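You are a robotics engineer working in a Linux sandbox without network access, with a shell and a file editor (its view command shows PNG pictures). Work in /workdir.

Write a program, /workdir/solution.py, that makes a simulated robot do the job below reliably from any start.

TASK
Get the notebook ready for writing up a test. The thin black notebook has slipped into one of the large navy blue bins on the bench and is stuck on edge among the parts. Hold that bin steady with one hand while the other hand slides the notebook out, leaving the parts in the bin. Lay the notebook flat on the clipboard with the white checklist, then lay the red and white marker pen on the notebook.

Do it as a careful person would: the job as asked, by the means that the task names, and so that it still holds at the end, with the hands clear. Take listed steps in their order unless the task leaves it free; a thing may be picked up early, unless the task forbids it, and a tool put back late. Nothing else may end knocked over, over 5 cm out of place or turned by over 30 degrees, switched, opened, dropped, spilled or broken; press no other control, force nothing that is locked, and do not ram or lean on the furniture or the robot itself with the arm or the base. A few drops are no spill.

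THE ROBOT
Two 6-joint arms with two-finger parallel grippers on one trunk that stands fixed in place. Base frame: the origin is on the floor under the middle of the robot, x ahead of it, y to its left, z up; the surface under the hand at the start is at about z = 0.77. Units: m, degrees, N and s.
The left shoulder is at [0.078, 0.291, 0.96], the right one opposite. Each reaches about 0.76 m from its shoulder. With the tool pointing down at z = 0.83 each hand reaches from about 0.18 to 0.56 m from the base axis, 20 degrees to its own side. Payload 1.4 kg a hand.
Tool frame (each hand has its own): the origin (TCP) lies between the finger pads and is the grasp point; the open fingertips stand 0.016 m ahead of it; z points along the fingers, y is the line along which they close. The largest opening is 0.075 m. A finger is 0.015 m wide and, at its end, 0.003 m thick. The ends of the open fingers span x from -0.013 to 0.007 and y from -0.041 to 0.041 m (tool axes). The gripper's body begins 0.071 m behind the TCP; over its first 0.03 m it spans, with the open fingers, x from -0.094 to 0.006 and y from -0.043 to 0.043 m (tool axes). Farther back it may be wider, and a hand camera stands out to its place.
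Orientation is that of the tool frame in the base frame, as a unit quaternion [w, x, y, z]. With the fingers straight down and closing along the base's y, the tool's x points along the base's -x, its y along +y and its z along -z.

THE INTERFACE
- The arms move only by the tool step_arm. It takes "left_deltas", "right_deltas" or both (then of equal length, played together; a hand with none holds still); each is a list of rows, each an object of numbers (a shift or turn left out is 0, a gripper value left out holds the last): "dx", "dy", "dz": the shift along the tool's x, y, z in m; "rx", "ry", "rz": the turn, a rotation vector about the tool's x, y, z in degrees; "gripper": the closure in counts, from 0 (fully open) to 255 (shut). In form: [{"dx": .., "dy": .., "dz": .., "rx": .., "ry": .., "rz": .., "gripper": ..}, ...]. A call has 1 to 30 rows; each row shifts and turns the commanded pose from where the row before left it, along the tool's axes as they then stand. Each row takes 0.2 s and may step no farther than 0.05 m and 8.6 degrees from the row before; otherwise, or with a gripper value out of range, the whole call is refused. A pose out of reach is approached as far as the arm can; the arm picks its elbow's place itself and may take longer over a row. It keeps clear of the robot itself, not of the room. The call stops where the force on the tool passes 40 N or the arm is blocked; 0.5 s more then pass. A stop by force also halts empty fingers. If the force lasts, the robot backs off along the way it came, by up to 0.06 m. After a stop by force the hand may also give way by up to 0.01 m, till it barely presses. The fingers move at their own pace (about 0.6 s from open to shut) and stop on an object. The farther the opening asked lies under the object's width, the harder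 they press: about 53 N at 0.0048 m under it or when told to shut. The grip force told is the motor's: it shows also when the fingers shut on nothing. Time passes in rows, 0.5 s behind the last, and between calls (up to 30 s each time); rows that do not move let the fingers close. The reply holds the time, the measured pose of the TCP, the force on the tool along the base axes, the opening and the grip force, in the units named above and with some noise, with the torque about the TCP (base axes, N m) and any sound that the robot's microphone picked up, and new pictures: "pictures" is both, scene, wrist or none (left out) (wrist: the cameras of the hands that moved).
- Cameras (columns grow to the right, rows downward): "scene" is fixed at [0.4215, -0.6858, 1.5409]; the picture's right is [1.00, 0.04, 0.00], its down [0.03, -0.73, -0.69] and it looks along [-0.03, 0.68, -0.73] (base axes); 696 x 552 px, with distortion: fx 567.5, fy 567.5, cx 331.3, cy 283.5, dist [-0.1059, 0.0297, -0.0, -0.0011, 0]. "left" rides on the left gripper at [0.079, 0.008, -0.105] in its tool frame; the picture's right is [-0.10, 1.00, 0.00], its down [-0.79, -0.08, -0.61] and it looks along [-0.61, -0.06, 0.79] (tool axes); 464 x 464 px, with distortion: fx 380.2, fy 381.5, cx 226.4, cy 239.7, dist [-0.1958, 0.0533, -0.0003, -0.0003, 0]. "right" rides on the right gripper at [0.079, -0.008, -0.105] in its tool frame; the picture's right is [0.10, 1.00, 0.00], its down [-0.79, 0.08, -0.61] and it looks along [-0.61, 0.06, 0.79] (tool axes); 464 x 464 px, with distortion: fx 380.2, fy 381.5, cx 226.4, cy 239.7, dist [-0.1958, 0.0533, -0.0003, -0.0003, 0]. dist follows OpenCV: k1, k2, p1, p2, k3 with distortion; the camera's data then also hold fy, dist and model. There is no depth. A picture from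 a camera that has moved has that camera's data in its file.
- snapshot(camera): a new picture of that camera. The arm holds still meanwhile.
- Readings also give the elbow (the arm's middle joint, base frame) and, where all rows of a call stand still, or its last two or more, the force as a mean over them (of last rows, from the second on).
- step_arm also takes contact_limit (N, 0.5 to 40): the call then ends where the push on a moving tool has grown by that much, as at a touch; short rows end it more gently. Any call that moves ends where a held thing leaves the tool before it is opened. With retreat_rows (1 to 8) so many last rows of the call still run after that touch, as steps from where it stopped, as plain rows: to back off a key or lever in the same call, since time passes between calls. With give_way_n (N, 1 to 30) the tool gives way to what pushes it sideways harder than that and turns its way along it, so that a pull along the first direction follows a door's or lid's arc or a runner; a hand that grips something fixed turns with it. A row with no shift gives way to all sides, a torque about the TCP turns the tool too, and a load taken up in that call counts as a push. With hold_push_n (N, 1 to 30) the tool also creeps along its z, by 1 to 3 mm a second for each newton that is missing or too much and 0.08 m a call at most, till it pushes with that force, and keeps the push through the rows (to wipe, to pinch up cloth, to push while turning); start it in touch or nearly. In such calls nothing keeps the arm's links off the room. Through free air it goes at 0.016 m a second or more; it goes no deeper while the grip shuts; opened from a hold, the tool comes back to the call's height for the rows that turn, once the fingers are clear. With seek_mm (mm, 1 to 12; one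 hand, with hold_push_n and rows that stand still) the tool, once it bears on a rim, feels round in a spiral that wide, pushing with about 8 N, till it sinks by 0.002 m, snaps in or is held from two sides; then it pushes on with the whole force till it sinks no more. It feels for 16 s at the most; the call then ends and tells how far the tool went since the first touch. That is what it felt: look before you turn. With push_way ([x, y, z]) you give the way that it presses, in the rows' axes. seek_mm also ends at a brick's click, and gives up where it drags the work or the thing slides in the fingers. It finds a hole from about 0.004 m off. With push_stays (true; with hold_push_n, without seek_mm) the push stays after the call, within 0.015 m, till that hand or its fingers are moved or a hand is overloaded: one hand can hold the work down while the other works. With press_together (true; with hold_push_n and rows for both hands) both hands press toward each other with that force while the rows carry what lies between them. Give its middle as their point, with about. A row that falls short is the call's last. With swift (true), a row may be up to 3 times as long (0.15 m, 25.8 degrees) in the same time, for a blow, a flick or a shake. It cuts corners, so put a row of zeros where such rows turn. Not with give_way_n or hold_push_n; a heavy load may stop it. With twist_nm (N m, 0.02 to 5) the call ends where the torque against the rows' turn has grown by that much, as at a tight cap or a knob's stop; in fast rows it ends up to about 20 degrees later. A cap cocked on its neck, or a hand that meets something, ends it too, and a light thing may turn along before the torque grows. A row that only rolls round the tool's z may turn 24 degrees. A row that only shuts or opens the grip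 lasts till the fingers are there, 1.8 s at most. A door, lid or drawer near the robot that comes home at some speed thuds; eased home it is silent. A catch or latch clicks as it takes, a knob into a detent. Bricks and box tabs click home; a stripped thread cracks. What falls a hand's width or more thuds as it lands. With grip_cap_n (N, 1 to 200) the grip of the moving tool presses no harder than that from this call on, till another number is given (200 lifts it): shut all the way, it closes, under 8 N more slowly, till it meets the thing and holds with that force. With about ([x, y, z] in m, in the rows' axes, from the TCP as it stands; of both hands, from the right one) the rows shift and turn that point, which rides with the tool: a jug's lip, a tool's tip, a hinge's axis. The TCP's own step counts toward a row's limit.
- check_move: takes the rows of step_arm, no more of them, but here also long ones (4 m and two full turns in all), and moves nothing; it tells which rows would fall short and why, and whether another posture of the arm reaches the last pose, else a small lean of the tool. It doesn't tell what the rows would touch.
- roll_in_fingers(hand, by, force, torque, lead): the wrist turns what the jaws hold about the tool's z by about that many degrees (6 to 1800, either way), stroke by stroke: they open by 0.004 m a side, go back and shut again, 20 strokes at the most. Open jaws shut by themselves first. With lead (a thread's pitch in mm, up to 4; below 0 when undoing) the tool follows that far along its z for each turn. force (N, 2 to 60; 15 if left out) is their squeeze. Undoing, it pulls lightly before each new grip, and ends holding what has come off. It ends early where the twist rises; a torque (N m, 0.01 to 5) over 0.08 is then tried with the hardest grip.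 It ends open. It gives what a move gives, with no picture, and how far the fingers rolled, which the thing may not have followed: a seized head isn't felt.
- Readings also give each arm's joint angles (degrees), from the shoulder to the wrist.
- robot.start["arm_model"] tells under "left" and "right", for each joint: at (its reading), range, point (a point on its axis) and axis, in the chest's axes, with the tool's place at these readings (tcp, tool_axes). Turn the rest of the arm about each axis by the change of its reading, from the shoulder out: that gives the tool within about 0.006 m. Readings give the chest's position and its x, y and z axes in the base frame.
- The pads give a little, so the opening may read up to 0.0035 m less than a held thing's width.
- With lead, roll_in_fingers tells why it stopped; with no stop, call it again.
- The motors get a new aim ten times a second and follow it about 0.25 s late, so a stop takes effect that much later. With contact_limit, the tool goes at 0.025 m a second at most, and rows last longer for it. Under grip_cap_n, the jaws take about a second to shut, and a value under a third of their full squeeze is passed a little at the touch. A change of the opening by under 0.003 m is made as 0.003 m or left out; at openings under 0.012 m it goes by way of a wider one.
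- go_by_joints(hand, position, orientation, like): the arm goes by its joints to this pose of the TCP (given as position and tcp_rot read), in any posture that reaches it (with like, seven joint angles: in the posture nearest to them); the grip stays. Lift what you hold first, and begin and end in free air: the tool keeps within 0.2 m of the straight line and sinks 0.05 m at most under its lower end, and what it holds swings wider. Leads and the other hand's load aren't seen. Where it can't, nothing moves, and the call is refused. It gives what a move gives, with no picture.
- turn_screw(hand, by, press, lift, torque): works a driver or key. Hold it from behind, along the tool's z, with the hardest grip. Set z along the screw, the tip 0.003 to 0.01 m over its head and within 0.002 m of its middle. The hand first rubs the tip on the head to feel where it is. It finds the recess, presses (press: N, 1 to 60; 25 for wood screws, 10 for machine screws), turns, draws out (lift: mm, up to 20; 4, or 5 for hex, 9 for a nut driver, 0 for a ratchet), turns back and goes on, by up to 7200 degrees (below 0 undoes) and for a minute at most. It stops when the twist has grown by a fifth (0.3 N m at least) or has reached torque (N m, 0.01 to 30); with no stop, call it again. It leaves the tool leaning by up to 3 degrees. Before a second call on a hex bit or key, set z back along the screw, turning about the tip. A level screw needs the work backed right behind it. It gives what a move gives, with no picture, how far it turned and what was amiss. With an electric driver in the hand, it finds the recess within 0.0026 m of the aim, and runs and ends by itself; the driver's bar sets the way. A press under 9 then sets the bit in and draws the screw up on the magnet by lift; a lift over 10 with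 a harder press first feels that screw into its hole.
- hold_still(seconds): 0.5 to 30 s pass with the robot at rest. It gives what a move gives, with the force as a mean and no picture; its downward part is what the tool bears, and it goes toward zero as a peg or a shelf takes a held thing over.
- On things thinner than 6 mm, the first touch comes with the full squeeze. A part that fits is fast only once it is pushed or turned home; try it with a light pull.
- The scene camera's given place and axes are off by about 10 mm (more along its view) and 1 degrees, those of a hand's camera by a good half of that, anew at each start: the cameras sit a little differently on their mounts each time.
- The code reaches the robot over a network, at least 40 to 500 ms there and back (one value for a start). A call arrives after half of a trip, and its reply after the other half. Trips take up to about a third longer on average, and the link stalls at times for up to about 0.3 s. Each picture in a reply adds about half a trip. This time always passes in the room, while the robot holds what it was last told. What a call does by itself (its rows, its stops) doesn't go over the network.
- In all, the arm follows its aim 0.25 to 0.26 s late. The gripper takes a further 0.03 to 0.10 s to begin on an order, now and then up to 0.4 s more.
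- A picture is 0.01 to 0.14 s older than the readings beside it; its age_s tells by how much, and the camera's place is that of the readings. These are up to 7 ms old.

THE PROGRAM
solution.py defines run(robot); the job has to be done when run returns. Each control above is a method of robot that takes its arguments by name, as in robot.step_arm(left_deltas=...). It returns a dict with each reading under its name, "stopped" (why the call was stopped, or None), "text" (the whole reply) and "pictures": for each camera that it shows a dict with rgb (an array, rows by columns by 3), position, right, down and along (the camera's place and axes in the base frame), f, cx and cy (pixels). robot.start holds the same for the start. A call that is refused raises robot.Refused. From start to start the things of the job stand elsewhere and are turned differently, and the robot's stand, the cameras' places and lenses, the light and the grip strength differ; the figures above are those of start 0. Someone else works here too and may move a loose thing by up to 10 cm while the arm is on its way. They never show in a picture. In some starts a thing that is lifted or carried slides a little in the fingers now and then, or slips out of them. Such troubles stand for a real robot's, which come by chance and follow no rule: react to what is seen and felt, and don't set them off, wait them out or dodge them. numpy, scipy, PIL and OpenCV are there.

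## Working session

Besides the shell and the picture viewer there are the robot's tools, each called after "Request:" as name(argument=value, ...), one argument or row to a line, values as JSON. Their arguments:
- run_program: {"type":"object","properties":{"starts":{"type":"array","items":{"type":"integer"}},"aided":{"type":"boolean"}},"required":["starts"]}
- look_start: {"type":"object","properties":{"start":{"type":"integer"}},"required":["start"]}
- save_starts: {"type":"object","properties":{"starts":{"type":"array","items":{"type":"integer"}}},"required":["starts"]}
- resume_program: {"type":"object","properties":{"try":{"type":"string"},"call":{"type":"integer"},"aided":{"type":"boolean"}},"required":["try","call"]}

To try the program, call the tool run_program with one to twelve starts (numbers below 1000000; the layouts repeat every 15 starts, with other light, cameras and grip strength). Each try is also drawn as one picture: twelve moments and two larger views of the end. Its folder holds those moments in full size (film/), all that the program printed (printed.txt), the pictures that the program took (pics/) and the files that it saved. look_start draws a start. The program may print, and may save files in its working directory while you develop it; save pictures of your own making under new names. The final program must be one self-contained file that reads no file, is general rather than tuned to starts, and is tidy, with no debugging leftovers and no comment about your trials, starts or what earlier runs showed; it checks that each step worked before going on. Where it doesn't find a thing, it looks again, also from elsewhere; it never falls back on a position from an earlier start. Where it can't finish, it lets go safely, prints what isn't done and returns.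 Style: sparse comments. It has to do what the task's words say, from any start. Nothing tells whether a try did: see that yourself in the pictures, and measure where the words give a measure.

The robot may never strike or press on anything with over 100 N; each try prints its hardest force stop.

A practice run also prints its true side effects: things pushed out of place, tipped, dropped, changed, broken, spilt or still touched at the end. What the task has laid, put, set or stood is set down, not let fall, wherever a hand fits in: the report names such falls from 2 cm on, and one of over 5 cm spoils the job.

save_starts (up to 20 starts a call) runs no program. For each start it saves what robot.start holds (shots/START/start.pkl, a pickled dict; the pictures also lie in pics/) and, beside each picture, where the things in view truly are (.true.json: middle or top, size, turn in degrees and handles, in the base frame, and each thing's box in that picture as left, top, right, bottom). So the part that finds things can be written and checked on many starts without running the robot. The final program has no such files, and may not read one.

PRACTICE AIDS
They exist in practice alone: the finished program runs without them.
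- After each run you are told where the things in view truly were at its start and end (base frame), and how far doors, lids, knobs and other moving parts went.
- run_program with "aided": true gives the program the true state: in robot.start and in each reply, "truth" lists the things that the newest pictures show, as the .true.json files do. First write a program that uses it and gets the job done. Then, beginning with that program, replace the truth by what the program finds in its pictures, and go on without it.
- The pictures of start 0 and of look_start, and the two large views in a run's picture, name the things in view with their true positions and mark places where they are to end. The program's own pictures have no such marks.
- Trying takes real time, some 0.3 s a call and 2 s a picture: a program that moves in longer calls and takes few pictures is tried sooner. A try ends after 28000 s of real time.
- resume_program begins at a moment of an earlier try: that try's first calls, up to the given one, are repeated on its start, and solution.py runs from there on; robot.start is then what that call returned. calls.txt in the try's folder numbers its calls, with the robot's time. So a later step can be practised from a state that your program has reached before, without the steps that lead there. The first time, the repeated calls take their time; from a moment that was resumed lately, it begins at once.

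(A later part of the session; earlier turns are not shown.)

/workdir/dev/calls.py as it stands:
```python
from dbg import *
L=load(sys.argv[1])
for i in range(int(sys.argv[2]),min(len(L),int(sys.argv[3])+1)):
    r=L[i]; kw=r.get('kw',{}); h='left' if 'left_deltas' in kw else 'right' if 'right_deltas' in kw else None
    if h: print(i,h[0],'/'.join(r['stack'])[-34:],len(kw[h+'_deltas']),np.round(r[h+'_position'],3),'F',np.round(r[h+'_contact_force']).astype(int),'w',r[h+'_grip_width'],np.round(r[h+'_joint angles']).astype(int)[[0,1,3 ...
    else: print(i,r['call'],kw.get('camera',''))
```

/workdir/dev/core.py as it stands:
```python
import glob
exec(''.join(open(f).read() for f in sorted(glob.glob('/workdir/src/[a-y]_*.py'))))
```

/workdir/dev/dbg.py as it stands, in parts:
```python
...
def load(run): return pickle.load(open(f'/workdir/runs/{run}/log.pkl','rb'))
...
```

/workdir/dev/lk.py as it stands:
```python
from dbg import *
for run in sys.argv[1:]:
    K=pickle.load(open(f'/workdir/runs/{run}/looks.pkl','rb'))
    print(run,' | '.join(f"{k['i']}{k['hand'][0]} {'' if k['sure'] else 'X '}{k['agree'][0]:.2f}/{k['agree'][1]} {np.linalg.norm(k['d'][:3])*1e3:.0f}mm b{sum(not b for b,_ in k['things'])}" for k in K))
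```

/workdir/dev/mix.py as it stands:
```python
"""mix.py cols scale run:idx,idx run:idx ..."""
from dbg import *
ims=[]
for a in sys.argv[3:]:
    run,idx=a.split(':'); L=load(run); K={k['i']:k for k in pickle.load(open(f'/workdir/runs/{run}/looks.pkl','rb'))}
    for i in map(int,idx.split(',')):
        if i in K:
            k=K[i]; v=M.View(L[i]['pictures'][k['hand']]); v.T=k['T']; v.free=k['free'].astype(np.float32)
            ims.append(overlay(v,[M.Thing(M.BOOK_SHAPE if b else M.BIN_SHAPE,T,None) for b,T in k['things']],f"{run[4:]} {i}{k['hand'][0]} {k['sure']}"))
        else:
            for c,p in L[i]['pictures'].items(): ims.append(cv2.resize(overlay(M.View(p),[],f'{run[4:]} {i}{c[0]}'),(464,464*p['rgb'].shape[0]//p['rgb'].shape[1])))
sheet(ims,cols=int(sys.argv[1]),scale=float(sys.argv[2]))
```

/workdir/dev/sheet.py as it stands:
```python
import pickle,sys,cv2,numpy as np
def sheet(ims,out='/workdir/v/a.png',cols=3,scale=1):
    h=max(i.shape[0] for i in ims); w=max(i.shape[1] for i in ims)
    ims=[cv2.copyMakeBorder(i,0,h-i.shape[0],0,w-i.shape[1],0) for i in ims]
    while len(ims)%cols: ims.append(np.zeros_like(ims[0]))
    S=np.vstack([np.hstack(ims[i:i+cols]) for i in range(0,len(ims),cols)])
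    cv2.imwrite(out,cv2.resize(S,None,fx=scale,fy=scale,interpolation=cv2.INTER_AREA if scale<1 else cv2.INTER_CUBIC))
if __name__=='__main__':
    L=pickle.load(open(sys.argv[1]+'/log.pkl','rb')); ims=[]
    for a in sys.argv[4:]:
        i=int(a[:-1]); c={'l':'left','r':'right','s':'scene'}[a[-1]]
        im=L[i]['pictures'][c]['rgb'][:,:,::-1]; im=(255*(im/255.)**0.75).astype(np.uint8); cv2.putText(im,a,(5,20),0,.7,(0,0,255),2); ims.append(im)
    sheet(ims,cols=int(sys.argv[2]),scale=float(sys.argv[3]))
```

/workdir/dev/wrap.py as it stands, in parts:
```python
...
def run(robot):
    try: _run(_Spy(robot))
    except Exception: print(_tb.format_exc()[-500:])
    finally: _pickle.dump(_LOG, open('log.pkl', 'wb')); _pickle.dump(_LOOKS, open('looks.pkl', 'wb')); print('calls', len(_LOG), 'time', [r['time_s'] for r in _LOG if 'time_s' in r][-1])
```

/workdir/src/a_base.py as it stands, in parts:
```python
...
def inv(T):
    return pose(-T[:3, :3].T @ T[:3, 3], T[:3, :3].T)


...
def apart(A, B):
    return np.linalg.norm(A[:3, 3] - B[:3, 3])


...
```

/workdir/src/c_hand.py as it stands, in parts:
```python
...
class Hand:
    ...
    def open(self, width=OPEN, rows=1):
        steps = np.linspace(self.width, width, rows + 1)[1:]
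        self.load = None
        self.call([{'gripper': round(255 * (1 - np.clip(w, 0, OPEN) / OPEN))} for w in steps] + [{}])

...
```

```bash
cd /workdir/dev && cat > tr.py <<'E'
"""tr.py run [n]: the calls before each trouble"""
from dbg import *
import subprocess
L=load(sys.argv[1]); n=int(sys.argv[2]) if len(sys.argv)>2 else 6
for i in range(1,len(L)):
    if L[i]['stack'][:1]==['clear'] and L[i-1].get('stack',[''])[:1]!=['clear'] and any(r['stack'][0]!='clear' for r in L[i:]):
        print(subprocess.run(['python3','calls.py',sys.argv[1],str(i-n),str(i)],capture_output=True,text=True).stdout)
E
python3 tr.py 017_start40 14 | grep -v snapshot
```

```text
55 r ke_out_book/close_in/travel/follow 13 [ 0.49  -0.29   0.998] F [-8 -1 -4] w 0.0749 [  4  14  88  48  85 -48] 
56 r ke_out_book/close_in/travel/follow 12 [0.586 0.009 0.956] F [2 1 0] w 0.0749 [  32   40   69   29   80 -100] 
57 r ake_out_book/close_in/look/picture 5 [0.586 0.009 0.956] F [-2 -1  0] w 0.0749 [  32   40   69   29   80 -100] 
59 r ake_out_book/close_in/slide/follow 3 [0.593 0.02  0.94 ] F [-7 -4 -2] w 0.0749 [  32   44   66   29   80 -100] 
60 r ake_out_book/close_in/slide/follow 3 [0.606 0.033 0.928] F [-12  -7  -1] w 0.0749 [ 33  49  60  29  80 -99] 
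61 r ake_out_book/close_in/slide/follow 3 [0.613 0.045 0.913] F [-6 -4  0] w 0.0749 [ 33  54  56  29  80 -99] 
62 r ake_out_book/close_in/look/picture 5 [0.613 0.045 0.913] F [-5 -4  0] w 0.0749 [ 33  54  56  29  80 -99] 
64 r take_out_book/close_in/open 2 [0.613 0.045 0.913] F [-2 -1  0] w 0.0338 [ 33  54  56  29  80 -99] 
65 r ake_out_book/close_in/slide/follow 2 [0.621 0.052 0.902] F [-7 -5  0] w 0.0338 [ 34  57  52  29  81 -99] 
66 r ake_out_book/close_in/slide/follow 3 [0.63  0.064 0.894] F [-6 -3  0] w 0.0338 [ 34  63  42  33  81 -99] 
67 r ake_out_book/close_in/slide/follow 2 [0.634 0.068 0.878] F [3 2 1] w 0.0338 [ 34  67  38  34  81 -99] 
68 r ake_out_book/close_in/slide/follow 7 [0.638 0.074 0.849] F [ 4  2 -1] w 0.0338 [ 34  79  18  44  81 -98] 
69 l clear/withdraw/open 3 [0.702 0.136 0.858] F [-2  1  0] w 0.0338 [12 63 50 16 78 -7] 

195 r ke_marker/scene/park/travel/follow 10 [ 0.251 -0.408  1.011] F [2 0 1] w 0.0746 [-29 -15 110  70  90   0] 
197 l ake_marker/scan/peer/travel/follow 12 [0.465 0.157 0.927] F [-4  2  0] w 0.0746 [19 48 48 82 88 -6] 
198 l take_marker/scan/peer/look/picture 5 [0.465 0.157 0.927] F [-4  1 -1] w 0.0746 [19 48 48 82 88 -6] 
200 l take_marker/travel/follow 9 [0.496 0.222 0.864] F [ 7 -2  0] w 0.0746 [ 15  48  62  72  89 -71] 
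201 l take_marker/look/picture 5 [0.496 0.223 0.864] F [ 2 -1  1] w 0.0746 [ 15  48  62  72  89 -71] 
203 l take_marker/open 2 [0.496 0.224 0.864] F [ 1 -1  0] w 0.0497 [ 15  48  62  72  89 -71] 
204 l take_marker/slide/follow 4 [0.497 0.217 0.844] F [-1  0  1] w 0.0497 [ 16  50  64  68  89 -70] 
205 l take_marker/slide/follow 4 [0.496 0.201 0.818] F [-1  0  0] w 0.0497 [ 18  53  65  66  89 -68] 
206 l take_marker/slide/follow 2 [0.498 0.199 0.806] F [ 3 -1  1] w 0.0497 [ 18  54  66  62  89 -68] 
207 l take_marker/slide/follow 3 [0.497 0.2   0.789] F [1 0 2] w 0.0497 [ 18  55  68  60  89 -68] 
208 l take_marker/shut 3 [0.496 0.201 0.787] F [-1  0  1] w 0.0 [ 18  55  68  60  89 -68] 
209 r clear/withdraw/open 2 [ 0.251 -0.408  1.01 ] F [2 0 1] w 0.0746 [-29 -15 110  70  90   0] 
```

```bash
cd /workdir/dev && python3 - <<'E'
from dbg import *
from core import *
K=pickle.load(open('/workdir/runs/017_start40/looks.pkl','rb'))
for k in K:
    b=[T for isb,T in k['things'] if isb]
    if b and k['stack'][0]=='take_out_book':
        box=min((T for isb,T in k['things'] if not isb),key=lambda T:apart(T,b[0])); B=inv(box)@b[0]
        print(k['i'],k['hand'],k['sure'],np.round(k['agree'],2),B[:3,3],B[:3,2]*np.sign(B[2,2]),(k['d'][:3]*1e3).round(), box[:3,3])
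E
python3 calls.py 017_start40 69 76; python3 calls.py 017_start40 135 150 | grep -v snap
```

```text
45 left True [  0.88 113.  ] [-0.0328  0.0068  0.0656] [0.2328 0.67   0.7049] [ 1. -0. -1.] [0.7243 0.0573 0.7699]
49 left True [  0.84 109.  ] [-0.0333  0.0066  0.0653] [0.2312 0.6688 0.7065] [-1.  1. -0.] [0.7244 0.0572 0.7699]
58 right True [ 0.97 93.  ] [-0.0324  0.0077  0.0659] [0.2252 0.6727 0.7048] [-1. -5. -4.] [0.724  0.0571 0.7699]
63 right True [ 0.94 90.  ] [-0.0327  0.0085  0.0658] [0.227  0.6732 0.7038] [-0. -0.  0.] [0.724  0.0568 0.7699]
115 left True [  0.92 112.  ] [-0.0296  0.0072  0.0642] [0.2425 0.645  0.7247] [ 1.  0. -1.] [0.7218 0.0572 0.77  ]
119 left True [  0.91 100.  ] [-0.03    0.0075  0.0642] [0.2409 0.6451 0.7251] [ 2. -1.  1.] [0.7218 0.0572 0.7699]
127 right True [  0.9 197. ] [-0.0315  0.0063  0.0643] [0.2457 0.6339 0.7333] [0. 1. 2.] [0.7223 0.0578 0.7699]
132 right True [  0.9 153. ] [-0.0332  0.007   0.0647] [0.2467 0.6301 0.7363] [0. 2. 1.] [0.7225 0.0572 0.7699]
69 l clear/withdraw/open 3 [0.702 0.136 0.858] F [-2  1  0] w 0.0338 [12 63 50 16 78 -7] 
70 l clear/withdraw/slide/follow 3 [0.683 0.143 0.866] F [14 -4 -2] w 0.0338 [11 57 59 14 78 -7] 
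71 l clear/withdraw/slide/follow 4 [0.667 0.152 0.884] F [ 8 -2  0] w 0.0338 [11 50 68 11 77 -8] 
72 l clear/withdraw/slide/follow 3 [0.653 0.16  0.899] F [12 -3 -1] w 0.0338 [10 45 74 10 76 -8] 
73 l clear/withdraw/slide/follow 3 [0.634 0.166 0.909] F [ 7 -2 -1] w 0.0338 [10 40 80 10 76 -8] 
74 l clear/withdraw/open 2 [0.632 0.166 0.909] F [ 3 -1 -1] w 0.0746 [10 40 80 10 76 -8] 
75 r clear/withdraw/slide/follow 7 [0.64  0.071 0.926] F [-5 -2 -1] w 0.0338 [ 34  60  44  27  81 -99] 
76 l clear/park/travel/follow 16 [0.253 0.409 1.017] F [3 1 3] w 0.0746 [-30 -15 109  71  90   0] 
135 r ake_out_book/close_in/slide/follow 3 [0.63  0.068 0.88 ] F [-8 -5  0] w 0.0338 [ 33  62  49  22 105  82] 
136 r ake_out_book/close_in/slide/follow 3 [0.643 0.072 0.867] F [-15  -9   1] w 0.0338 [ 33  68  41  24 105  81] 
137 r take_out_book/shut 3 [0.644 0.072 0.867] F [-4 -2  0] w 0.0125 [ 33  68  39  26 105  81] 
138 r take_out_book/slide/follow 2 [0.633 0.072 0.87 ] F [11  7 -1] w 0.0125 [ 33  64  48  21 105  82] 
139 r take_out_book/slide/follow 3 [0.617 0.077 0.878] F [ 8  4 -1] w 0.0125 [ 34  61  51  22 106  82] 
140 r take_out_book/slide/follow 2 [0.607 0.075 0.889] F [12  9 -1] w 0.0125 [ 35  57  56  21 106  83] 
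141 r take_out_book/slide/follow 2 [0.595 0.079 0.895] F [ 6  4 -1] w 0.0125 [ 36  54  60  20 107  84] 
142 r take_out_book/slide/follow 2 [0.581 0.08  0.903] F [ 4  2 -2] w 0.0125 [ 37  51  63  20 108  85] 
143 r take_out_book/slide/follow 2 [0.57  0.082 0.91 ] F [ 6  4 -2] w 0.0125 [ 38  49  65  21 109  85] 
144 r take_out_book/slide/follow 2 [0.56  0.084 0.92 ] F [ 6  4 -1] w 0.0125 [ 39  46  68  21 110  86] 
145 r take_out_book/slide/follow 2 [0.546 0.084 0.928] F [ 4  3 -2] w 0.0125 [ 40  43  72  20 110  86] 
146 r take_out_book/slide/follow 2 [0.535 0.088 0.938] F [ 6  6 -1] w 0.0125 [ 41  41  73  21 111  87] 
147 r take_out_book/slide/follow 2 [0.524 0.09  0.944] F [-1 -2 -3] w 0.0125 [ 42  39  75  22 112  88] 
148 r take_out_book/slide/follow 2 [0.514 0.094 0.958] F [ 5  5 -2] w 0.0125 [ 43  37  75  23 113  89] 
149 r take_out_book/slide/follow 2 [0.499 0.091 0.959] F [ 2  1 -3] w 0.0125 [ 44  35  78  23 114  89] 
150 r take_out_book/slide/follow 2 [0.488 0.095 0.968] F [8 8 0] w 0.0125 [ 46  33  78  26 115  91] 
```

```bash
cd /workdir/dev && python3 mix.py 3 0.8 017_start40:58,63 017_start41:62; python3 lk.py 017_start41
```

```text
017_start41 6r 0.78/279 8mm b3 | 9r 1.00/256 5mm b4 | 12r 1.00/131 3mm b4 | 16l 0.94/255 9mm b5 | 19l 0.98/127 3mm b5 | 23r 0.95/184 3mm b5 | 26r 0.93/167 2mm b5 | 30l 0.98/206 1mm b5 | 33l 0.97/117 4mm b5 | 36l 0.95/202 3mm b5 | 39l 0.91/114 2mm b5 | 43l 0.90/109 1mm b5 | 51r 0.95/258 4mm b5 | 56r 0.89/209 2mm b5 | 81l 0.98/42 1mm b5 | 84r 0.99/179 4mm b5 | 89l 0.93/105 3mm b5 | 91r 0.99/189 2mm b5 | 97l 0.94/122 1mm b5 | 113r 0.93/174 1mm b5 | 118l 0.88/136 1mm b5 | 121l 1.00/87 1mm b5 | 125r 0.94/291 2mm b5 | 128r 0.89/292 2mm b5 | 132l 0.94/194 3mm b5 | 135l X 0.00/0 0mm b5 | 152l 0.93/97 2mm b5 | 169r 0.95/152 1mm b5 | 172r 0.95/141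 1mm b5 | 175r 0.94/173 1mm b5
```

View /workdir/v/a.png

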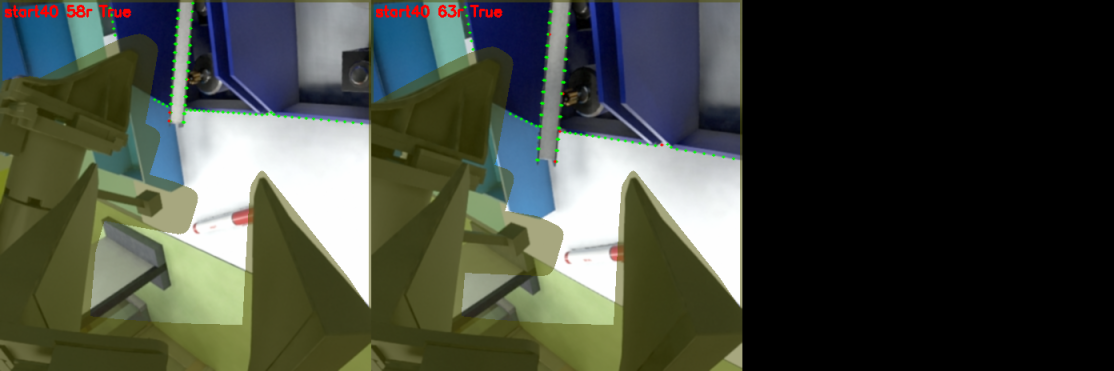

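```bash
cd /workdir; ls; ls runs | tail -5; wc -l src/*.py; cat build.sh; cat src/a_base.py
```

```text
build.sh
dev
pics
runs
shots
solution.py
src
start0
v
017_start36
017_start39
017_start40
017_start41
017_start48
  414 src/a_base.py
  199 src/b_find.py
  252 src/c_hand.py
  194 src/d_map.py
  357 src/e_job.py
 1416 total
#!/bin/bash
cd /workdir; cat src/[a-y]_*.py > solution.py
if [ "$1" != final ]; then cat dev/wrap.py >> solution.py; echo "VERBOSE = ${1:-1}" >> solution.py; fi
python3 -c "import ast;ast.parse(open('/workdir/solution.py').read())"; wc -l solution.py
"""Slides the notebook out of its bin while the other hand holds the bin, lays it on the clipboard and the marker on it.

The bins serve as landmarks: each picture is fitted to their edges, which tells where the camera, and so the hand, truly is.
"""
import copy
import itertools

import cv2
import numpy as np
from scipy.spatial import cKDTree
from scipy.spatial.transform import Rotation

TABLE = 0.77
PAPER = TABLE + 0.0035
BIN_L, BIN_W, BIN_H, BIN_LIP, BIN_SLOPE, BIN_WALL = 0.2, 0.115, 0.1, 0.044, 0.038, 0.003
PART_H = 0.079
BOOK = np.array([0.098, 0.148, 0.011])
MARKER = np.array([0.135, 0.018, 0.018])
OPEN, TIP = 0.075, 0.016
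UP = np.array([0.0, 0.0, 1.0])
DEG = np.pi / 180
NONE, NAVY, WHITE, BLACK, UNKNOWN = range(5)
RANDOM = np.random.default_rng(0)


class Trouble(Exception):
    """A step did not work."""


# ---------------------------------------------------------------- geometry

def unit(v):
    v = np.asarray(v, float)
    return v / np.linalg.norm(v, axis=-1, keepdims=True)


def turn(v):
    return Rotation.from_rotvec(v).as_matrix()


def rotvec(R):
    return Rotation.from_matrix(R).as_rotvec()


def pose(p=(0, 0, 0), R=np.eye(3)):
    T = np.eye(4)
    T[:3, :3], T[:3, 3] = R, p
    return T


def inv(T):
    return pose(-T[:3, :3].T @ T[:3, 3], T[:3, :3].T)


def apply(T, P):
    return np.asarray(P, float) @ T[:3, :3].T + T[:3, 3]


def shifted(T, d):
    return pose(T[:3, 3] + d, T[:3, :3])


def nudge(T, d):
    """T shifted by d[:3] and turned about its own origin by d[3:], both in base axes."""
    return pose(T[:3, 3] + d[:3], turn(d[3:]) @ T[:3, :3])


def offset(T, T0):
    return np.r_[T[:3, 3] - T0[:3, 3], rotvec(T[:3, :3] @ T0[:3, :3].T)]


def lever(r):
    """Maps a nudge at one point to the same nudge at a point r away."""
    return np.block([[np.eye(3), np.cross(np.eye(3), -r)], [np.zeros((3, 3)), np.eye(3)]])


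def apart(A, B):
    return np.linalg.norm(A[:3, 3] - B[:3, 3])


def spread(shift, angle):
    return np.diag(np.r_[np.broadcast_to(shift, 3), np.broadcast_to(angle, 3) * DEG] ** 2)


def direction(heading, pitch=0.0):
    return np.array([np.cos(heading) * np.cos(pitch), np.sin(heading) * np.cos(pitch), -np.sin(pitch)])


def heading_of(v):
    return np.arctan2(v[1], v[0])


def angle_about(axis, a, b):
    return np.arctan2(axis @ np.cross(a, b), a @ b - (a @ axis) * (b @ axis))


def tool_pose(p, z, y):
    z = unit(z)
    y = unit(y - (y @ z) * z)
    return pose(p, np.c_[np.cross(y, z), y, z])


def backed(T, distance):
    return T @ pose((0, 0, -distance))


def flat_pose(x, y, heading, z):
    return pose((x, y, z), turn(heading * UP))


def grid(*axes):
    return np.stack(np.meshgrid(*axes, indexing='ij'), -1).reshape(-1, len(axes))


def box_points(lo, hi, spacing):
    return grid(*[np.linspace(a, b, int(np.ceil((b - a) / spacing)) + 1) for a, b in zip(lo, hi)])


def maximise(score, seeds, sigma, rounds=6, n=500, keep=12):
    """Random search that narrows in on the best seeds."""
    for k in range(rounds + 1):
        values = np.concatenate([score(seeds[i:i + 1000]) for i in range(0, len(seeds), 1000)])
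        order = np.argsort(-values)[:keep]
        best, value = seeds[order], values[order[0]]
        seeds = np.vstack([best, best[RANDOM.integers(len(best), size=n)] + 0.62 ** k * sigma * RANDOM.normal(size=(n, len(sigma)))])
    return best[0], value


# ---------------------------------------------------------------- shapes

class Shape:
    """Flat convex faces, each with a colour, and points along their edges."""

    def __init__(self, faces, spacing):
        self.faces, seen, points, tangents = [], set(), [], []
        for corners, colour in faces:
            f = np.array(corners, float)
            sides = np.roll(f, -1, 0) - f
            normal = np.cross(sides[0], sides[1])
            inward = np.cross(normal, sides)
            self.faces.append((f[0], normal, inward, (f * inward).sum(1), colour))
            for a, side in zip(f, sides):
                key, n = tuple(np.round(2 * a + side, 5)), int(np.linalg.norm(side) / spacing)
                if colour != UNKNOWN and key not in seen:
                    seen.add(key)
                    points += [a + side * (i + 0.5) / n for i in range(n)]
                    tangents += [unit(side)] * n
        self.points, self.tangents = np.array(points), np.array(tangents)


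def box_faces(lo, hi, colour):
    return [([np.roll([end[k], (lo, hi)[i][(k + 1) % 3], (lo, hi)[j][(k + 2) % 3]], k)
              for i, j in ((0, 0), (1, 0), (1, 1), (0, 1))], colour) for k in range(3) for end in (lo, hi)]


def bin_shape():
    """Origin under the middle of the bin, x from its low front to its back."""
    l, w, t, foot = BIN_L / 2, BIN_W / 2, BIN_WALL, 0.003
    side = [(-l, foot), (l, foot), (l, BIN_H), (BIN_SLOPE - l, BIN_H), (-l, BIN_LIP)]
    faces = [([(x, y, z) for x, z in side], NAVY) for y in (-w, t - w, w - t, w)]
    faces += [([(a[0], y, a[1]), (b[0], y, b[1]), (b[0], y + t, b[1]), (a[0], y + t, a[1])], NAVY)
              for y in (-w, w - t) for a, b in (side[2:4], side[3:5])]
    faces += box_faces((-l, -w, foot), (t - l, w, BIN_LIP), NAVY) + box_faces((l - t, -w, foot), (l, w, BIN_H), NAVY)
    faces.append(([(-l, -w, 0.004), (l, -w, 0.004), (l, w, 0.004), (-l, w, 0.004)], UNKNOWN))
    faces.append(([(-l - 5e-4, y, z) for y, z in ((-0.029, 0.008), (0.029, 0.008), (0.029, 0.035), (-0.029, 0.035))], WHITE))
    return Shape(faces, 0.006)


def book_shape():
    x, y, z = BOOK / 2
    pages = z - 0.0008
    return Shape(box_faces((-x, -y, pages), (x, y, z), BLACK) + box_faces((-x, -y, -z), (x, y, -pages), BLACK)
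                 + box_faces((-x, -y, -pages), (x, y, pages), WHITE)[:4], 0.006)


BIN_SHAPE, BOOK_SHAPE = bin_shape(), book_shape()
BOOK_POINTS = box_points(-BOOK / 2, BOOK / 2, 0.015)
BALL = 0.045 * unit(grid(*[[-1, -0.4, 0.4, 1]] * 3))[::3]
# A finger's outline as the hand camera sees it, y counted from its pad.
FINGER = np.array([[-0.0533, 0, -0.05], [-0.016, 0, 0.006], [-0.004, 0, TIP], [0.0037, 0.002, TIP],
                   [0.006, 0.006, -0.0165], [0.006, 0.018, -0.045]])


def hand_parts(width):
    """Points that fill the two fingers, the body, the wrist and the camera, in the tool frame."""
    sections = zip((TIP, 0.006, -0.005, -0.0165, -0.03, -0.045, -0.06), (0.002, 0.003, 0.0045, 0.006, 0.012, 0.018, 0.022))
    finger = np.vstack([box_points((min(-0.004, 0.85 * z - 0.02 * (z < TIP)), 0, z), (0.006, thick, z), 0.008)
                        for z, thick in sections]) + [0, width / 2, 0]
    return [finger, finger * [1, -1, 1], box_points((-0.094, -0.05, -0.1), (0.006, 0.05, -0.068), 0.02),
            box_points((-0.08, -0.033, -0.22), (-0.012, 0.033, -0.1), 0.025),
            box_points((-0.012, -0.014, -0.14), (0.112, 0.014, -0.108), 0.02)]


class Thing:
    """A shape at pose T; cov is how far it may be from there."""

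    def __init__(self, shape, T, cov):
        self.shape, self.T, self.cov = shape, T, cov


def cast(things, origin, rays):
    """Depth and colour of what each ray meets first."""
    depth, colour = np.full(len(rays), 9.0), np.full(len(rays), NONE)
    for thing in things:
        o, d = apply(inv(thing.T), origin), rays @ thing.T[:3, :3]
        for corner, normal, inward, bounds, c in thing.shape.faces:
            t = (corner - o) @ normal / (d @ normal + 1e-15)
            hit = ((o + d * t[:, None]) @ inward.T >= bounds).all(1) & (t > 0) & (t < depth)
            depth[hit], colour[hit] = t[hit], c
    return depth, colour


def bin_clearance(T, P, fill=BIN_H):
    """Rough distance of points from a bin that is filled to this height."""
    x, y, z = np.moveaxis(apply(inv(T), P), -1, 0)
    rise = unit([BIN_H - BIN_LIP, BIN_SLOPE])
    outside = np.maximum(np.abs(x) - BIN_L / 2, np.abs(y) - BIN_W / 2)
    hull = np.max([outside, z - BIN_H, rise[1] * (z - BIN_LIP) - rise[0] * (x + BIN_L / 2)], 0)
    return np.maximum(hull, np.minimum(-outside - BIN_WALL, z - fill))


def trunk_clearance(P):
    """Distance of points from the beam that carries the arms and from the shoulders on it."""
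    shoulders = np.hypot(P[:, 0] - 0.06, np.abs(P[:, 1]) - 0.3) - 0.06
    return np.minimum(np.maximum(P[:, 0] - 0.148, P[:, 2] - 0.868), np.minimum(shoulders, P[:, 0] - 0.03))


def book_clearance(T, P):
    return (np.abs(apply(inv(T), P)) - BOOK / 2).max(-1)


# ---------------------------------------------------------------- pictures

def sample(image, uv):
    shape = uv.shape[:-1]
    flat = np.clip(uv.reshape(-1, 2), -5, 5000).astype(np.float32)
    flat = np.vstack([flat, np.zeros((1024 - len(flat) % 1024, 2), np.float32)]).reshape(-1, 1024, 2)
    out = cv2.remap(image, flat, None, cv2.INTER_LINEAR)
    return out.reshape(-1, *image.shape[2:])[:int(np.prod(shape))].reshape(*shape, *image.shape[2:])


class View:
    """A picture with its camera's pose T, the doubt about it, and the pixels that the robot leaves free."""

    def __init__(self, pic):
        self.T = pose(pic['position'], turn(rotvec(np.c_[pic['right'], pic['down'], pic['along']])))
        self.cov = spread(0.012, 1.2)
        self.f = np.array([pic['f'], pic.get('fy', pic['f'])])
        self.c = np.array([pic['cx'], pic['cy']])
        self.dist = np.array(pic.get('dist', np.zeros(5)), float)
        self.rgb = cv2.GaussianBlur(pic['rgb'].astype(np.float32), (0, 0), 0.7)
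        r, g, b = cv2.split(self.rgb)
        self.blue = np.clip((b - g - 0.7 * np.abs(g - r)) / (b + 15) / 0.6, 0, 1)
        self.navy = np.minimum(2 * self.blue, 1)
        self.red = np.clip((r - np.maximum(g, b) - np.abs(g - b)) / (r + 15) / 0.5, 0, 1)
        self.light = np.log(np.minimum(r, g) + 25)
        self.channels = np.dstack([self.light, self.navy, self.blue])
        self.free = np.zeros(r.shape, np.float32)
        self.free[3:-3, 3:-3] = 1

    def pixel(self, Q):
        z = np.maximum(Q[..., 2], 1e-3)
        x, y = np.clip(Q[..., 0] / z, -1.2, 1.2), np.clip(Q[..., 1] / z, -1.2, 1.2)
        k1, k2, p1, p2, k3 = self.dist
        r2 = x * x + y * y
        k = 1 + r2 * (k1 + r2 * (k2 + r2 * k3))
        return self.c + self.f * np.stack([x * k + 2 * p1 * x * y + p2 * (r2 + 2 * x * x),
                                           y * k + 2 * p2 * x * y + p1 * (r2 + 2 * y * y)], -1)

    def project(self, P):
        return self.pixel(apply(inv(self.T), P))

    def rays(self, uv):
        uv = np.asarray(uv, float)
        q = np.concatenate([(uv - self.c) / self.f, np.ones_like(uv[..., :1])], -1)
        for _ in range(12):
            q[..., :2] += (uv - self.pixel(q)) / self.f
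        return unit(q) @ self.T[:3, :3].T

    def on_level(self, uv, z):
        d = self.rays(uv)
        return self.T[:3, 3] + d * (z - self.T[2, 3]) / np.minimum(d[..., 2:], -1e-3)

    def sees(self, P):
        return sample(self.free, self.project(P)) > 0.99

    def block(self, P, margin):
        Q = apply(inv(self.T), P)
        Q = Q[(Q[:, 2] > 0.02) & (np.abs(Q[:, :2]).max(1) < 1.2 * Q[:, 2])]
        if len(Q):
            hull = cv2.convexHull(self.pixel(Q).astype(np.int32))
            cv2.fillConvexPoly(self.free, hull, 0)
            cv2.polylines(self.free, [hull], True, 0, 2 * margin)

    def normals(self, P, tangents):
        return unit(self.project(P + 1e-3 * tangents) - self.project(P) + 1e-9)[:, ::-1] * [1, -1]

    def slopes(self, P, normals):
        """Pixels along the normals for each metre that the points move."""
        uv = self.project(P)
        return np.stack([((self.project(P + 1e-5 * e) - uv) * normals).sum(1) / 1e-5 for e in np.eye(3)], 1)

    def match(self, P, normals, channel, reach):
        """How far along each normal the picture's edge lies, and whether there is one."""
        steps = np.arange(-reach - 1.5, reach + 1.6, 0.5)
        at = self.project(P)[:, None] + steps[:, None] * normals[:, None]
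        profile = sample(self.channels, at)[np.arange(len(P)), :, channel]
        free = sample(self.free, at) > 0.99
        rise = (profile[:, 4:] - profile[:, :-4]) * (free[:, 4:] & free[:, :-4])
        steps, i = steps[2:-2], np.arange(len(P))
        k = (np.minimum(rise, 0.5 + 0.1 * rise) * np.exp(-0.5 * (steps / reach) ** 2)).argmax(1)
        for _ in range(4):
            k = np.clip(k, 1, len(steps) - 2)
            a, b, c = rise[i, k - 1], rise[i, k], rise[i, k + 1]
            peak, k = steps[k], k + np.argmax([a, b, c], 0) - 1
        return peak + np.clip(0.25 * (a - c) / (a - 2 * b + c - 1e-9), -0.5, 0.5), (b > 0.15) & (b >= a) & (b >= c)


def visible_edges(view, things):
    """Edge points that part two colours: owner, point, and the pixel normal along which which channel rises."""
    owner = np.concatenate([np.full(len(t.shape.points), i) for i, t in enumerate(things)])
    P = np.vstack([apply(t.T, t.shape.points) for t in things])
    D = np.vstack([t.shape.tangents @ t.T[:3, :3].T for t in things])
    keep = view.sees(P) & (np.linalg.norm(np.cross(unit(P - view.T[:3, 3]), D), axis=1) > 0.3)
    owner, P, normals = owner[keep], P[keep], view.normals(P[keep], D[keep])
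    uv = view.project(P)
    depth, colour = cast(things, view.T[:3, 3], view.rays(np.vstack([uv + 0.2 * normals, uv - 0.2 * normals])))
    a, b = colour.reshape(2, -1)
    by_navy = (a == NAVY) | (b == NAVY)
    keep = (a != b) & (a != UNKNOWN) & (b != UNKNOWN) & (by_navy | (a == BLACK) | (b == BLACK))
    keep &= np.abs(depth.reshape(2, -1).min(0) - np.linalg.norm(P - view.T[:3, 3], axis=1)) < 0.004
    normals = normals * np.where(np.where(by_navy, a == NAVY, b == BLACK), 1, -1)[:, None]
    channel = by_navy * np.where((a == BLACK) | (b == BLACK), 2, 1)
    return owner[keep], P[keep], normals[keep], channel[keep]


def robust_step(J, miss, found, reach, info, pull):
    d = np.zeros(J.shape[1])
    for _ in range(5):
        w = found / (1 + ((miss - J @ d) / (0.3 * reach)) ** 2) / 2.0 ** 2
        H = J.T @ (J * w[:, None]) + info
        d = np.linalg.solve(H, J.T @ (w * miss) - info @ pull)
    return d, H


def adjust(views, things, reaches=(8, 6, 4, 3, 2, 2), priors=None):
    """Fits cameras and things together to the pictures' edges; gives the doubt that remains about each."""
    nodes = views + things
    priors = priors or [n.T for n in nodes]
    info = np.zeros((6 * len(nodes), 6 * len(nodes)))
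    for i, n in enumerate(nodes):
        info[6 * i:6 * i + 6, 6 * i:6 * i + 6] = np.linalg.inv(n.cov)
    centres = lambda owner: np.array([t.T[:3, 3] for t in things])[owner]
    for reach in reaches:
        rows = []
        for i, view in enumerate(views):
            owner, P, normals, channel = visible_edges(view, things)
            slope = view.slopes(P, normals)
            J = np.zeros((len(P), len(nodes), 6))
            J[:, i] = -np.hstack([slope, np.cross(P - view.T[:3, 3], slope)])
            J[np.arange(len(P)), len(views) + owner] = np.hstack([slope, np.cross(P - centres(owner), slope)])
            rows.append((J.reshape(len(P), len(info)), *view.match(P, normals, channel, reach)))
        pull = np.concatenate([offset(n.T, T0) for n, T0 in zip(nodes, priors)])
        d, H = robust_step(*map(np.concatenate, zip(*rows)), reach, info, pull)
        for n, step in zip(nodes, d.reshape(-1, 6)):
            n.T = nudge(n.T, step)
    cov = np.linalg.inv(H)
    return [cov[6 * i:6 * i + 6, 6 * i:6 * i + 6] for i in range(len(nodes))]


def agreement(view, things, only=None):
    """The share of the expected edge points that the picture shows, and their number."""
    owner, P, normals, channel = visible_edges(view, things)
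    miss, found = view.match(P, normals, channel, 3)
    good = (found & (np.abs(miss) < 2))[slice(None) if only is None else owner == things.index(only)]
    return good.sum() / max(len(good), 1), len(good)


def align(view, things):
    """Moves the camera, within its doubt, until the things' edges roughly fall on the picture's."""
    _, P, normals, channel = visible_edges(view, things)
    pick = np.linspace(0, len(P) - 1, min(len(P), 250)).astype(int)
    weight = np.hstack([normals * (channel > 0)[:, None], normals * (channel == 0)[:, None]])[pick]
    fields = []
    for image in (view.navy, view.light):
        g = np.dstack(np.gradient(cv2.GaussianBlur(image, (0, 0), 1.5))[::-1])
        fields.append(cv2.GaussianBlur(g / (np.linalg.norm(g, axis=2, keepdims=True) + 0.03) * view.free[..., None], (0, 0), 2.5))
    fields, root = np.dstack(fields).astype(np.float32), np.linalg.cholesky(view.cov)

    def score(x):
        d = x @ root.T
        Q = (P[pick] - view.T[:3, 3] - d[:, None, :3]) @ (turn(d[:, 3:]) @ view.T[:3, :3])
        return (sample(fields, view.pixel(Q)) * weight).sum(2).mean(1) - 0.002 * (x ** 2).sum(1)

    seeds = np.vstack([np.zeros(6), 1.3 * RANDOM.normal(size=(3000, 6))])
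    view.T = nudge(view.T, root @ maximise(score, seeds, np.full(6, 0.6))[0])


def fit_mount(view, mount, brightest):
    """The camera's place on the hand, from the outline of the open fingers; None if they do not stand out."""
    outline = [((a + (b - a) * (i + 0.5) / n + [0, OPEN / 2, 0]) * [1, side, 1], unit(b - a) * [side, 1, side])
               for a, b, n in zip(FINGER, FINGER[1:], (14, 6, 3, 10, 10)) for side in (1, -1) for i in range(n)]
    P, D = map(np.array, zip(*outline))
    view = copy.copy(view)
    view.T, view.channels, view.free = mount, np.dstack([brightest / 100] * 3), np.ones_like(brightest)
    for reach in (45, 30, 20, 12, 6, 4, 2):
        normals = view.normals(P, D)
        slope = view.slopes(P, normals)
        miss, found = view.match(P, normals, 0, reach)
        J = -np.hstack([slope, np.cross(P - view.T[:3, 3], slope)])
        view.T = nudge(view.T, robust_step(J, miss, found, reach, np.linalg.inv(spread(0.005, 0.4)), offset(view.T, mount))[0])
    return view.T if np.mean(found & (np.abs(miss) < 1.5)) > 0.55 else None
```

```bash
cd /workdir; cat src/b_find.py
```

```text
# ---------------------------------------------------------------- finding things

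class Plan:
    """The bench seen from straight above, at height z."""
    CORNER, CELL, SIZE = np.array([0.1, -0.6]), 0.0015, (800, 560)

    def __init__(self, view, z):
        cells = np.dstack(np.meshgrid(*map(np.arange, self.SIZE[::-1])))
        self.view, self.uv = view, view.project(np.dstack([self.place(cells), np.full(self.SIZE, z)]))
        self.free = (self.of(view.free) > 0.99).astype(np.float32)

    def of(self, image):
        return sample(image, self.uv)

    def place(self, cells):
        return self.CORNER + self.CELL * np.asarray(cells)

    def layers(self, blur, *images):
        return cv2.GaussianBlur((np.dstack([*images, self.free]) * self.free[..., None]).astype(np.float32), (0, 0), blur)

    def under(self, layers, poses, points, least=0.6):
        """Each layer's mean under the visible points of a pattern, for many poses (x, y, heading); less if few are visible."""
        z = (poses[:, 0] + 1j * poses[:, 1])[:, None] + np.exp(1j * poses[:, 2:3]) * (points[:, 0] + 1j * points[:, 1])
        means = sample(layers, (np.dstack([z.real, z.imag]) - self.CORNER) / self.CELL).mean(1)
        return means[:, :-1] / np.maximum(means[:, -1:], least)

    def seeds(self, mask, anchor, n):
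        """Random poses that put the pattern's anchor point on the mask."""
        cells = np.argwhere(mask)[:, ::-1]
        heading = RANDOM.uniform(-np.pi, np.pi, n)
        arm = np.exp(1j * heading) * complex(*anchor)
        return np.c_[self.place(cells[RANDOM.integers(len(cells), size=n)]) - np.c_[arm.real, arm.imag], heading]


def disc(size):
    return cv2.getStructuringElement(cv2.MORPH_ELLIPSE, (size, size))


def find_row(view):
    """Middle, direction away from the robot, and length of the row of navy bins."""
    plan = Plan(view, TABLE + 0.06)
    mask = cv2.morphologyEx((plan.of(view.navy) * plan.free > 0.9).astype(np.uint8), cv2.MORPH_OPEN, disc(5))
    n, labels, stats, _ = cv2.connectedComponentsWithStats(cv2.morphologyEx(mask, cv2.MORPH_CLOSE, disc(25)))
    if n < 2 or stats[1:, 4].max() * plan.CELL ** 2 < 0.01:
        return None
    points = plan.place(np.argwhere(labels == 1 + stats[1:, 4].argmax())[:, ::-1])
    middle, size, angle = cv2.minAreaRect(points.astype(np.float32))
    away = direction(angle * DEG + (np.pi / 2 if size[0] > size[1] else 0))
    return np.r_[middle, TABLE], away * np.sign(away[:2] @ middle), max(size)


def find_bins(view):
    """Likely poses of the navy bins whose white front label is wholly in view; a bin may come twice."""
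    for level in (0.35, 0.1):
        other = cv2.morphologyEx((view.navy < level).astype(np.uint8), cv2.MORPH_OPEN, disc(5))
        _, labels, stats, _ = cv2.connectedComponentsWithStats(other, connectivity=4)
        for k in np.flatnonzero((stats[:, 4] > 120) & (stats[:, 4] < 15000)):
            mask = (labels == k).astype(np.uint8)
            ring = cv2.dilate(mask, disc(7)) > mask
            contour = max(cv2.findContours(mask, cv2.RETR_EXTERNAL, cv2.CHAIN_APPROX_NONE)[0], key=len)
            if view.free[ring].min() < 1 or cv2.contourArea(contour) < 0.85 * cv2.contourArea(cv2.convexHull(contour)):
                continue
            outline = view.on_level(contour[:, 0], TABLE + 0.0215)
            middle, size, angle = cv2.minAreaRect(outline[:, :2].astype(np.float32))
            away = direction(angle * DEG + (np.pi / 2 if size[0] > size[1] else 0))
            facing = away[:2] @ unit(middle - view.T[:2, 3])
            lighter = np.median(view.light[mask > 0]) - np.median(view.light[ring])
            if 0.045 < max(size) < 0.085 and min(size) < 0.06 and lighter > 0.2 and abs(facing) > 0.4:
                away *= np.sign(facing)
                yield flat_pose(*(middle + away[:2] * BIN_L / 2), heading_of(away), TABLE)


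def book_evidence(view, R, centre, hidden):
    """How well white page edges and an outline against navy fit the picture, for many poses of the notebook."""
    def look(local):
        P = centre[:, None] + local @ np.swapaxes(R, 1, 2)
        uv = view.project(P)
        seen = (sample(view.free, uv) > 0.99) & (np.linalg.norm(P - view.T[:3, 3], axis=2) < sample(hidden, uv / 4) + 0.01)
        return (*np.moveaxis(sample(view.channels, uv), -1, 0), seen)

    eye = np.einsum('nij,ni->nj', R, view.T[:3, 3] - centre)
    face, total = np.sign(eye[:, None, 2:]) * UP * BOOK[2] / 2, np.zeros(len(R))
    for axis, side in itertools.product((0, 1), (1, -1)):
        line, out = np.zeros((round(BOOK[1 - axis] / 0.009), 3)), 0.005 * side * np.eye(3)[axis]
        line[:, axis], line[:, 1 - axis] = side * BOOK[axis] / 2, np.linspace(-0.47, 0.47, len(line)) * BOOK[1 - axis]
        (light, navy, _, seen), (above, *_), (below, *_) = (look(line + [0, 0, z]) for z in (0, 0.0075, -0.0075))
        ridge = np.clip(light - above, -0.3, 0.5) + np.clip(light - below, -0.3, 0.5) - 0.3 - navy
        shown = np.clip(4 * (side * eye[:, axis] - BOOK[axis] / 2) / np.linalg.norm(eye, axis=1), 0, 1)
        (_, _, outer, _), (_, _, inner, inside) = look(line + face + out), look(line + face - out)
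        total += (ridge * seen).sum(1) * shown + (np.clip(outer - inner, -0.3, 0.3) * inside).sum(1) * (1 - shown)
    _, _, blue, seen = look(box_points(-BOOK * [0.44, 0.46, 0], BOOK * [0.44, 0.46, 0], 0.022))
    return total - (np.clip(3 * blue - 1.5, 0, 1) * seen).sum(1) * np.sqrt(np.abs(unit(eye)[:, 2]))


def find_book_in(box, views, bins, tries=1):
    """The likeliest pose of a notebook that stands on this bin's floor, and the evidence for it."""
    hidden = []
    for view in views:
        h, w = view.free.shape
        depth, colour = cast(bins, view.T[:3, 3], view.rays(4 * grid(np.arange(h // 4), np.arange(w // 4))[:, ::-1]))
        hidden.append(depth.reshape(h // 4, w // 4).astype(np.float32))
    corners = grid(*np.c_[-BOOK, BOOK] / 2)

    def place(x):
        R = turn(x[:, 2:3] * UP) @ turn(x[:, 3:4] * [0, 1, 0]) @ turn(x[:, 4:5] * [1, 0, 0]) @ turn(-np.pi / 2 * UP)
        reach = corners @ np.swapaxes(R, 1, 2)
        centre = np.c_[x[:, :2], x[:, 5] + 0.004 - reach[..., 2].min(1)]
        return R, centre, centre[:, None] + reach

    def poking(x):
        P = place(x)[2]
        return np.maximum(np.abs(P[..., :2]) - [BIN_L / 2, BIN_W / 2], 0).sum(2).clip(0, np.maximum(
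            np.where(P[..., 0] < -BIN_L / 2, BIN_LIP, BIN_H) - P[..., 2], 0)).max(1) + np.abs(x[:, 5] - 0.008).clip(0.008) - 0.008

    def score(x):
        R, centre, _ = place(x)
        return sum(book_evidence(v, box.T[:3, :3] @ R, apply(box.T, centre), h) for v, h in zip(views, hidden)) - 1000 * poking(x)

    def search():
        seeds = RANDOM.uniform([-0.06, -0.05, -0.25, -1.2, -1.57, 0], [0.04, 0.05, 0.25, 1.2, 1.57, 0.012], (30000, 6))
        return maximise(score, seeds[poking(seeds) < 0.004][:5000], np.array([0.012, 0.006, 0.08, 0.12, 0.12, 0.004]), 7, 700, 20)

    x, value = max((search() for _ in range(tries)), key=lambda found: found[1])
    R, centre, _ = place(x[None])
    return box.T @ pose(centre[0], R[0]), value / len(views)


def find_flat_book(view):
    """Pose of a black notebook that lies on something light, or None."""
    plan = Plan(view, PAPER + BOOK[2])
    dark = np.clip((np.percentile(view.light, 90) - plan.of(view.light) - 0.7) / 0.25, -1, 1)
    red = plan.of(view.red)
    plain = 1 - np.maximum(np.clip(3 * plan.of(view.blue) - 1, 0, 1), red)
    maps = plan.layers(1.5, np.minimum(dark, 2 * plain - 1) * (1 - red), dark * plain)
    half = BOOK[:2] / 2
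    inside = box_points(0.005 - half, half - 0.005, 0.008)
    inside = inside[(np.abs(inside) > half - 0.016).any(1)]
    around = box_points(-0.008 - half, half + 0.008, 0.007)
    around = around[(np.abs(around) > half + 0.002).any(1)]
    core = cv2.erode((maps[..., 0] > 0.5).astype(np.uint8), disc(15))
    if not core.any():
        return None
    score = lambda x: plan.under(maps, x, inside)[:, 0] - plan.under(maps, x, around)[:, 1]
    x, value = maximise(score, plan.seeds(cv2.dilate(core, disc(41)), (0, 0), 12000), np.array([0.012, 0.012, 0.2]))
    T = flat_pose(*x, PAPER + BOOK[2] / 2)
    return T if value > 1.5 and view.sees(apply(T, BOOK_POINTS)).mean() > 0.8 else None


def find_clipboard(view):
    """Pose of the clipboard (y toward its clip) from the checklist's print and the clip, or None."""
    view, book = copy.deepcopy(view), find_flat_book(view)
    if book is not None:
        view.block(apply(book, BOOK_POINTS), 6)
    plan = Plan(view, PAPER)
    light, white = plan.of(view.light), np.percentile(view.light, 90)
    ground = cv2.morphologyEx(light, cv2.MORPH_CLOSE, disc(7))
    paper = cv2.erode(((ground > white - 0.55) * plan.free * (plan.of(view.red) < 0.5)).astype(np.uint8), disc(5))
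    ink = np.clip((ground - light - 0.03) / 0.08, 0, 1) * paper
    solid = np.clip((white - light - 0.3) / 0.3, 0, 1) * (1 - np.maximum(plan.of(view.navy), plan.of(view.red)))
    rows = 0.074 - 0.01555 * np.arange(14)
    text = np.vstack([grid([-0.085, -0.079, -0.067, -0.06, -0.053, -0.046, -0.039], rows), box_points((-0.084, 0.099), (0.002, 0.105), 0.006)])
    gaps = np.vstack([grid([-0.082, -0.067, -0.056, -0.045], np.r_[rows + 0.0078, rows[-1] - 0.0078, rows[-1] - 0.016]),
                      grid([-0.094, 0.015, 0.04, 0.07], rows), grid(np.arange(-0.08, 0.01, 0.012), [0.089])])
    clip = box_points((-0.042, 0.125), (0.042, 0.145), 0.01)
    if ink.sum() < 150:
        return None

    def scorer(blur):
        maps = plan.layers(blur, ink, solid)
        return lambda x: (plan.under(maps, x, text) @ [1, -0.2] - plan.under(maps, x, gaps) @ [0.8, 0.3]
                          + 0.12 * plan.under(maps, x, clip)[:, 1])

    rough = maximise(scorer(2.5), plan.seeds(ink > 0.5, (-0.055, 0), 8000), np.array([0.012, 0.012, 0.12]))[0]
    shifts = np.arange(-6, 7)[:, None] * 0.01555 / 2 * np.r_[-np.sin(rough[2]), np.cos(rough[2]), 0]
    seeds = (rough + shifts[:, None] + RANDOM.normal(size=(1, 150, 3)) * [0.003, 0.003, 0.04]).reshape(-1, 3)
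    x, value = maximise(scorer(0.8), seeds, np.array([0.002, 0.002, 0.02]), 4)
    return flat_pose(*x, PAPER) if value > 0.38 else None


def find_marker(view, level=TABLE):
    """Pose of the marker (x toward its cap) if it lies on this level, or None."""
    z = level + MARKER[2] / 2
    plan = Plan(view, z)
    red = plan.of(view.red) * plan.free
    pale = np.clip((plan.of(view.light) - np.percentile(view.light, 90) + 0.9) / 0.3, 0, 1)
    end = MARKER[0] / 2
    cap, tail = box_points((end - 0.044, -0.005), (end - 0.003, 0.005), 0.004), box_points((0.002 - end, -0.004), (0.008 - end, 0.004), 0.003)
    barrel = box_points((0.018 - end, -0.003), (end - 0.056, 0.003), 0.006)
    around = box_points((-end - 0.008, -0.016), (end + 0.008, 0.016), 0.004)
    around = around[(np.abs(around) > [end + 0.003, 0.013]).any(1)]
    if (red > 0.7).sum() < 60:
        return None
    maps = plan.layers(1.5, red, pale)
    parts = ((cap, [1, 0]), (tail, [1, 0]), (barrel, [-1, 1]), (around, [-1, 0]))
    marks = lambda x: [plan.under(maps, x, points, 1) @ weights for points, weights in parts]
    x, _ = maximise(lambda x: np.dot([1.5, 1, 0.7, 3], marks(x)), plan.seeds(red > 0.7, (end - 0.024, 0), 6000), np.array([0.005, 0.005, 0.08]))
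    return flat_pose(*x, z) if (np.ravel(marks(x[None])) > [0.6, 0.35, 0.45, -0.25]).all() else None
```

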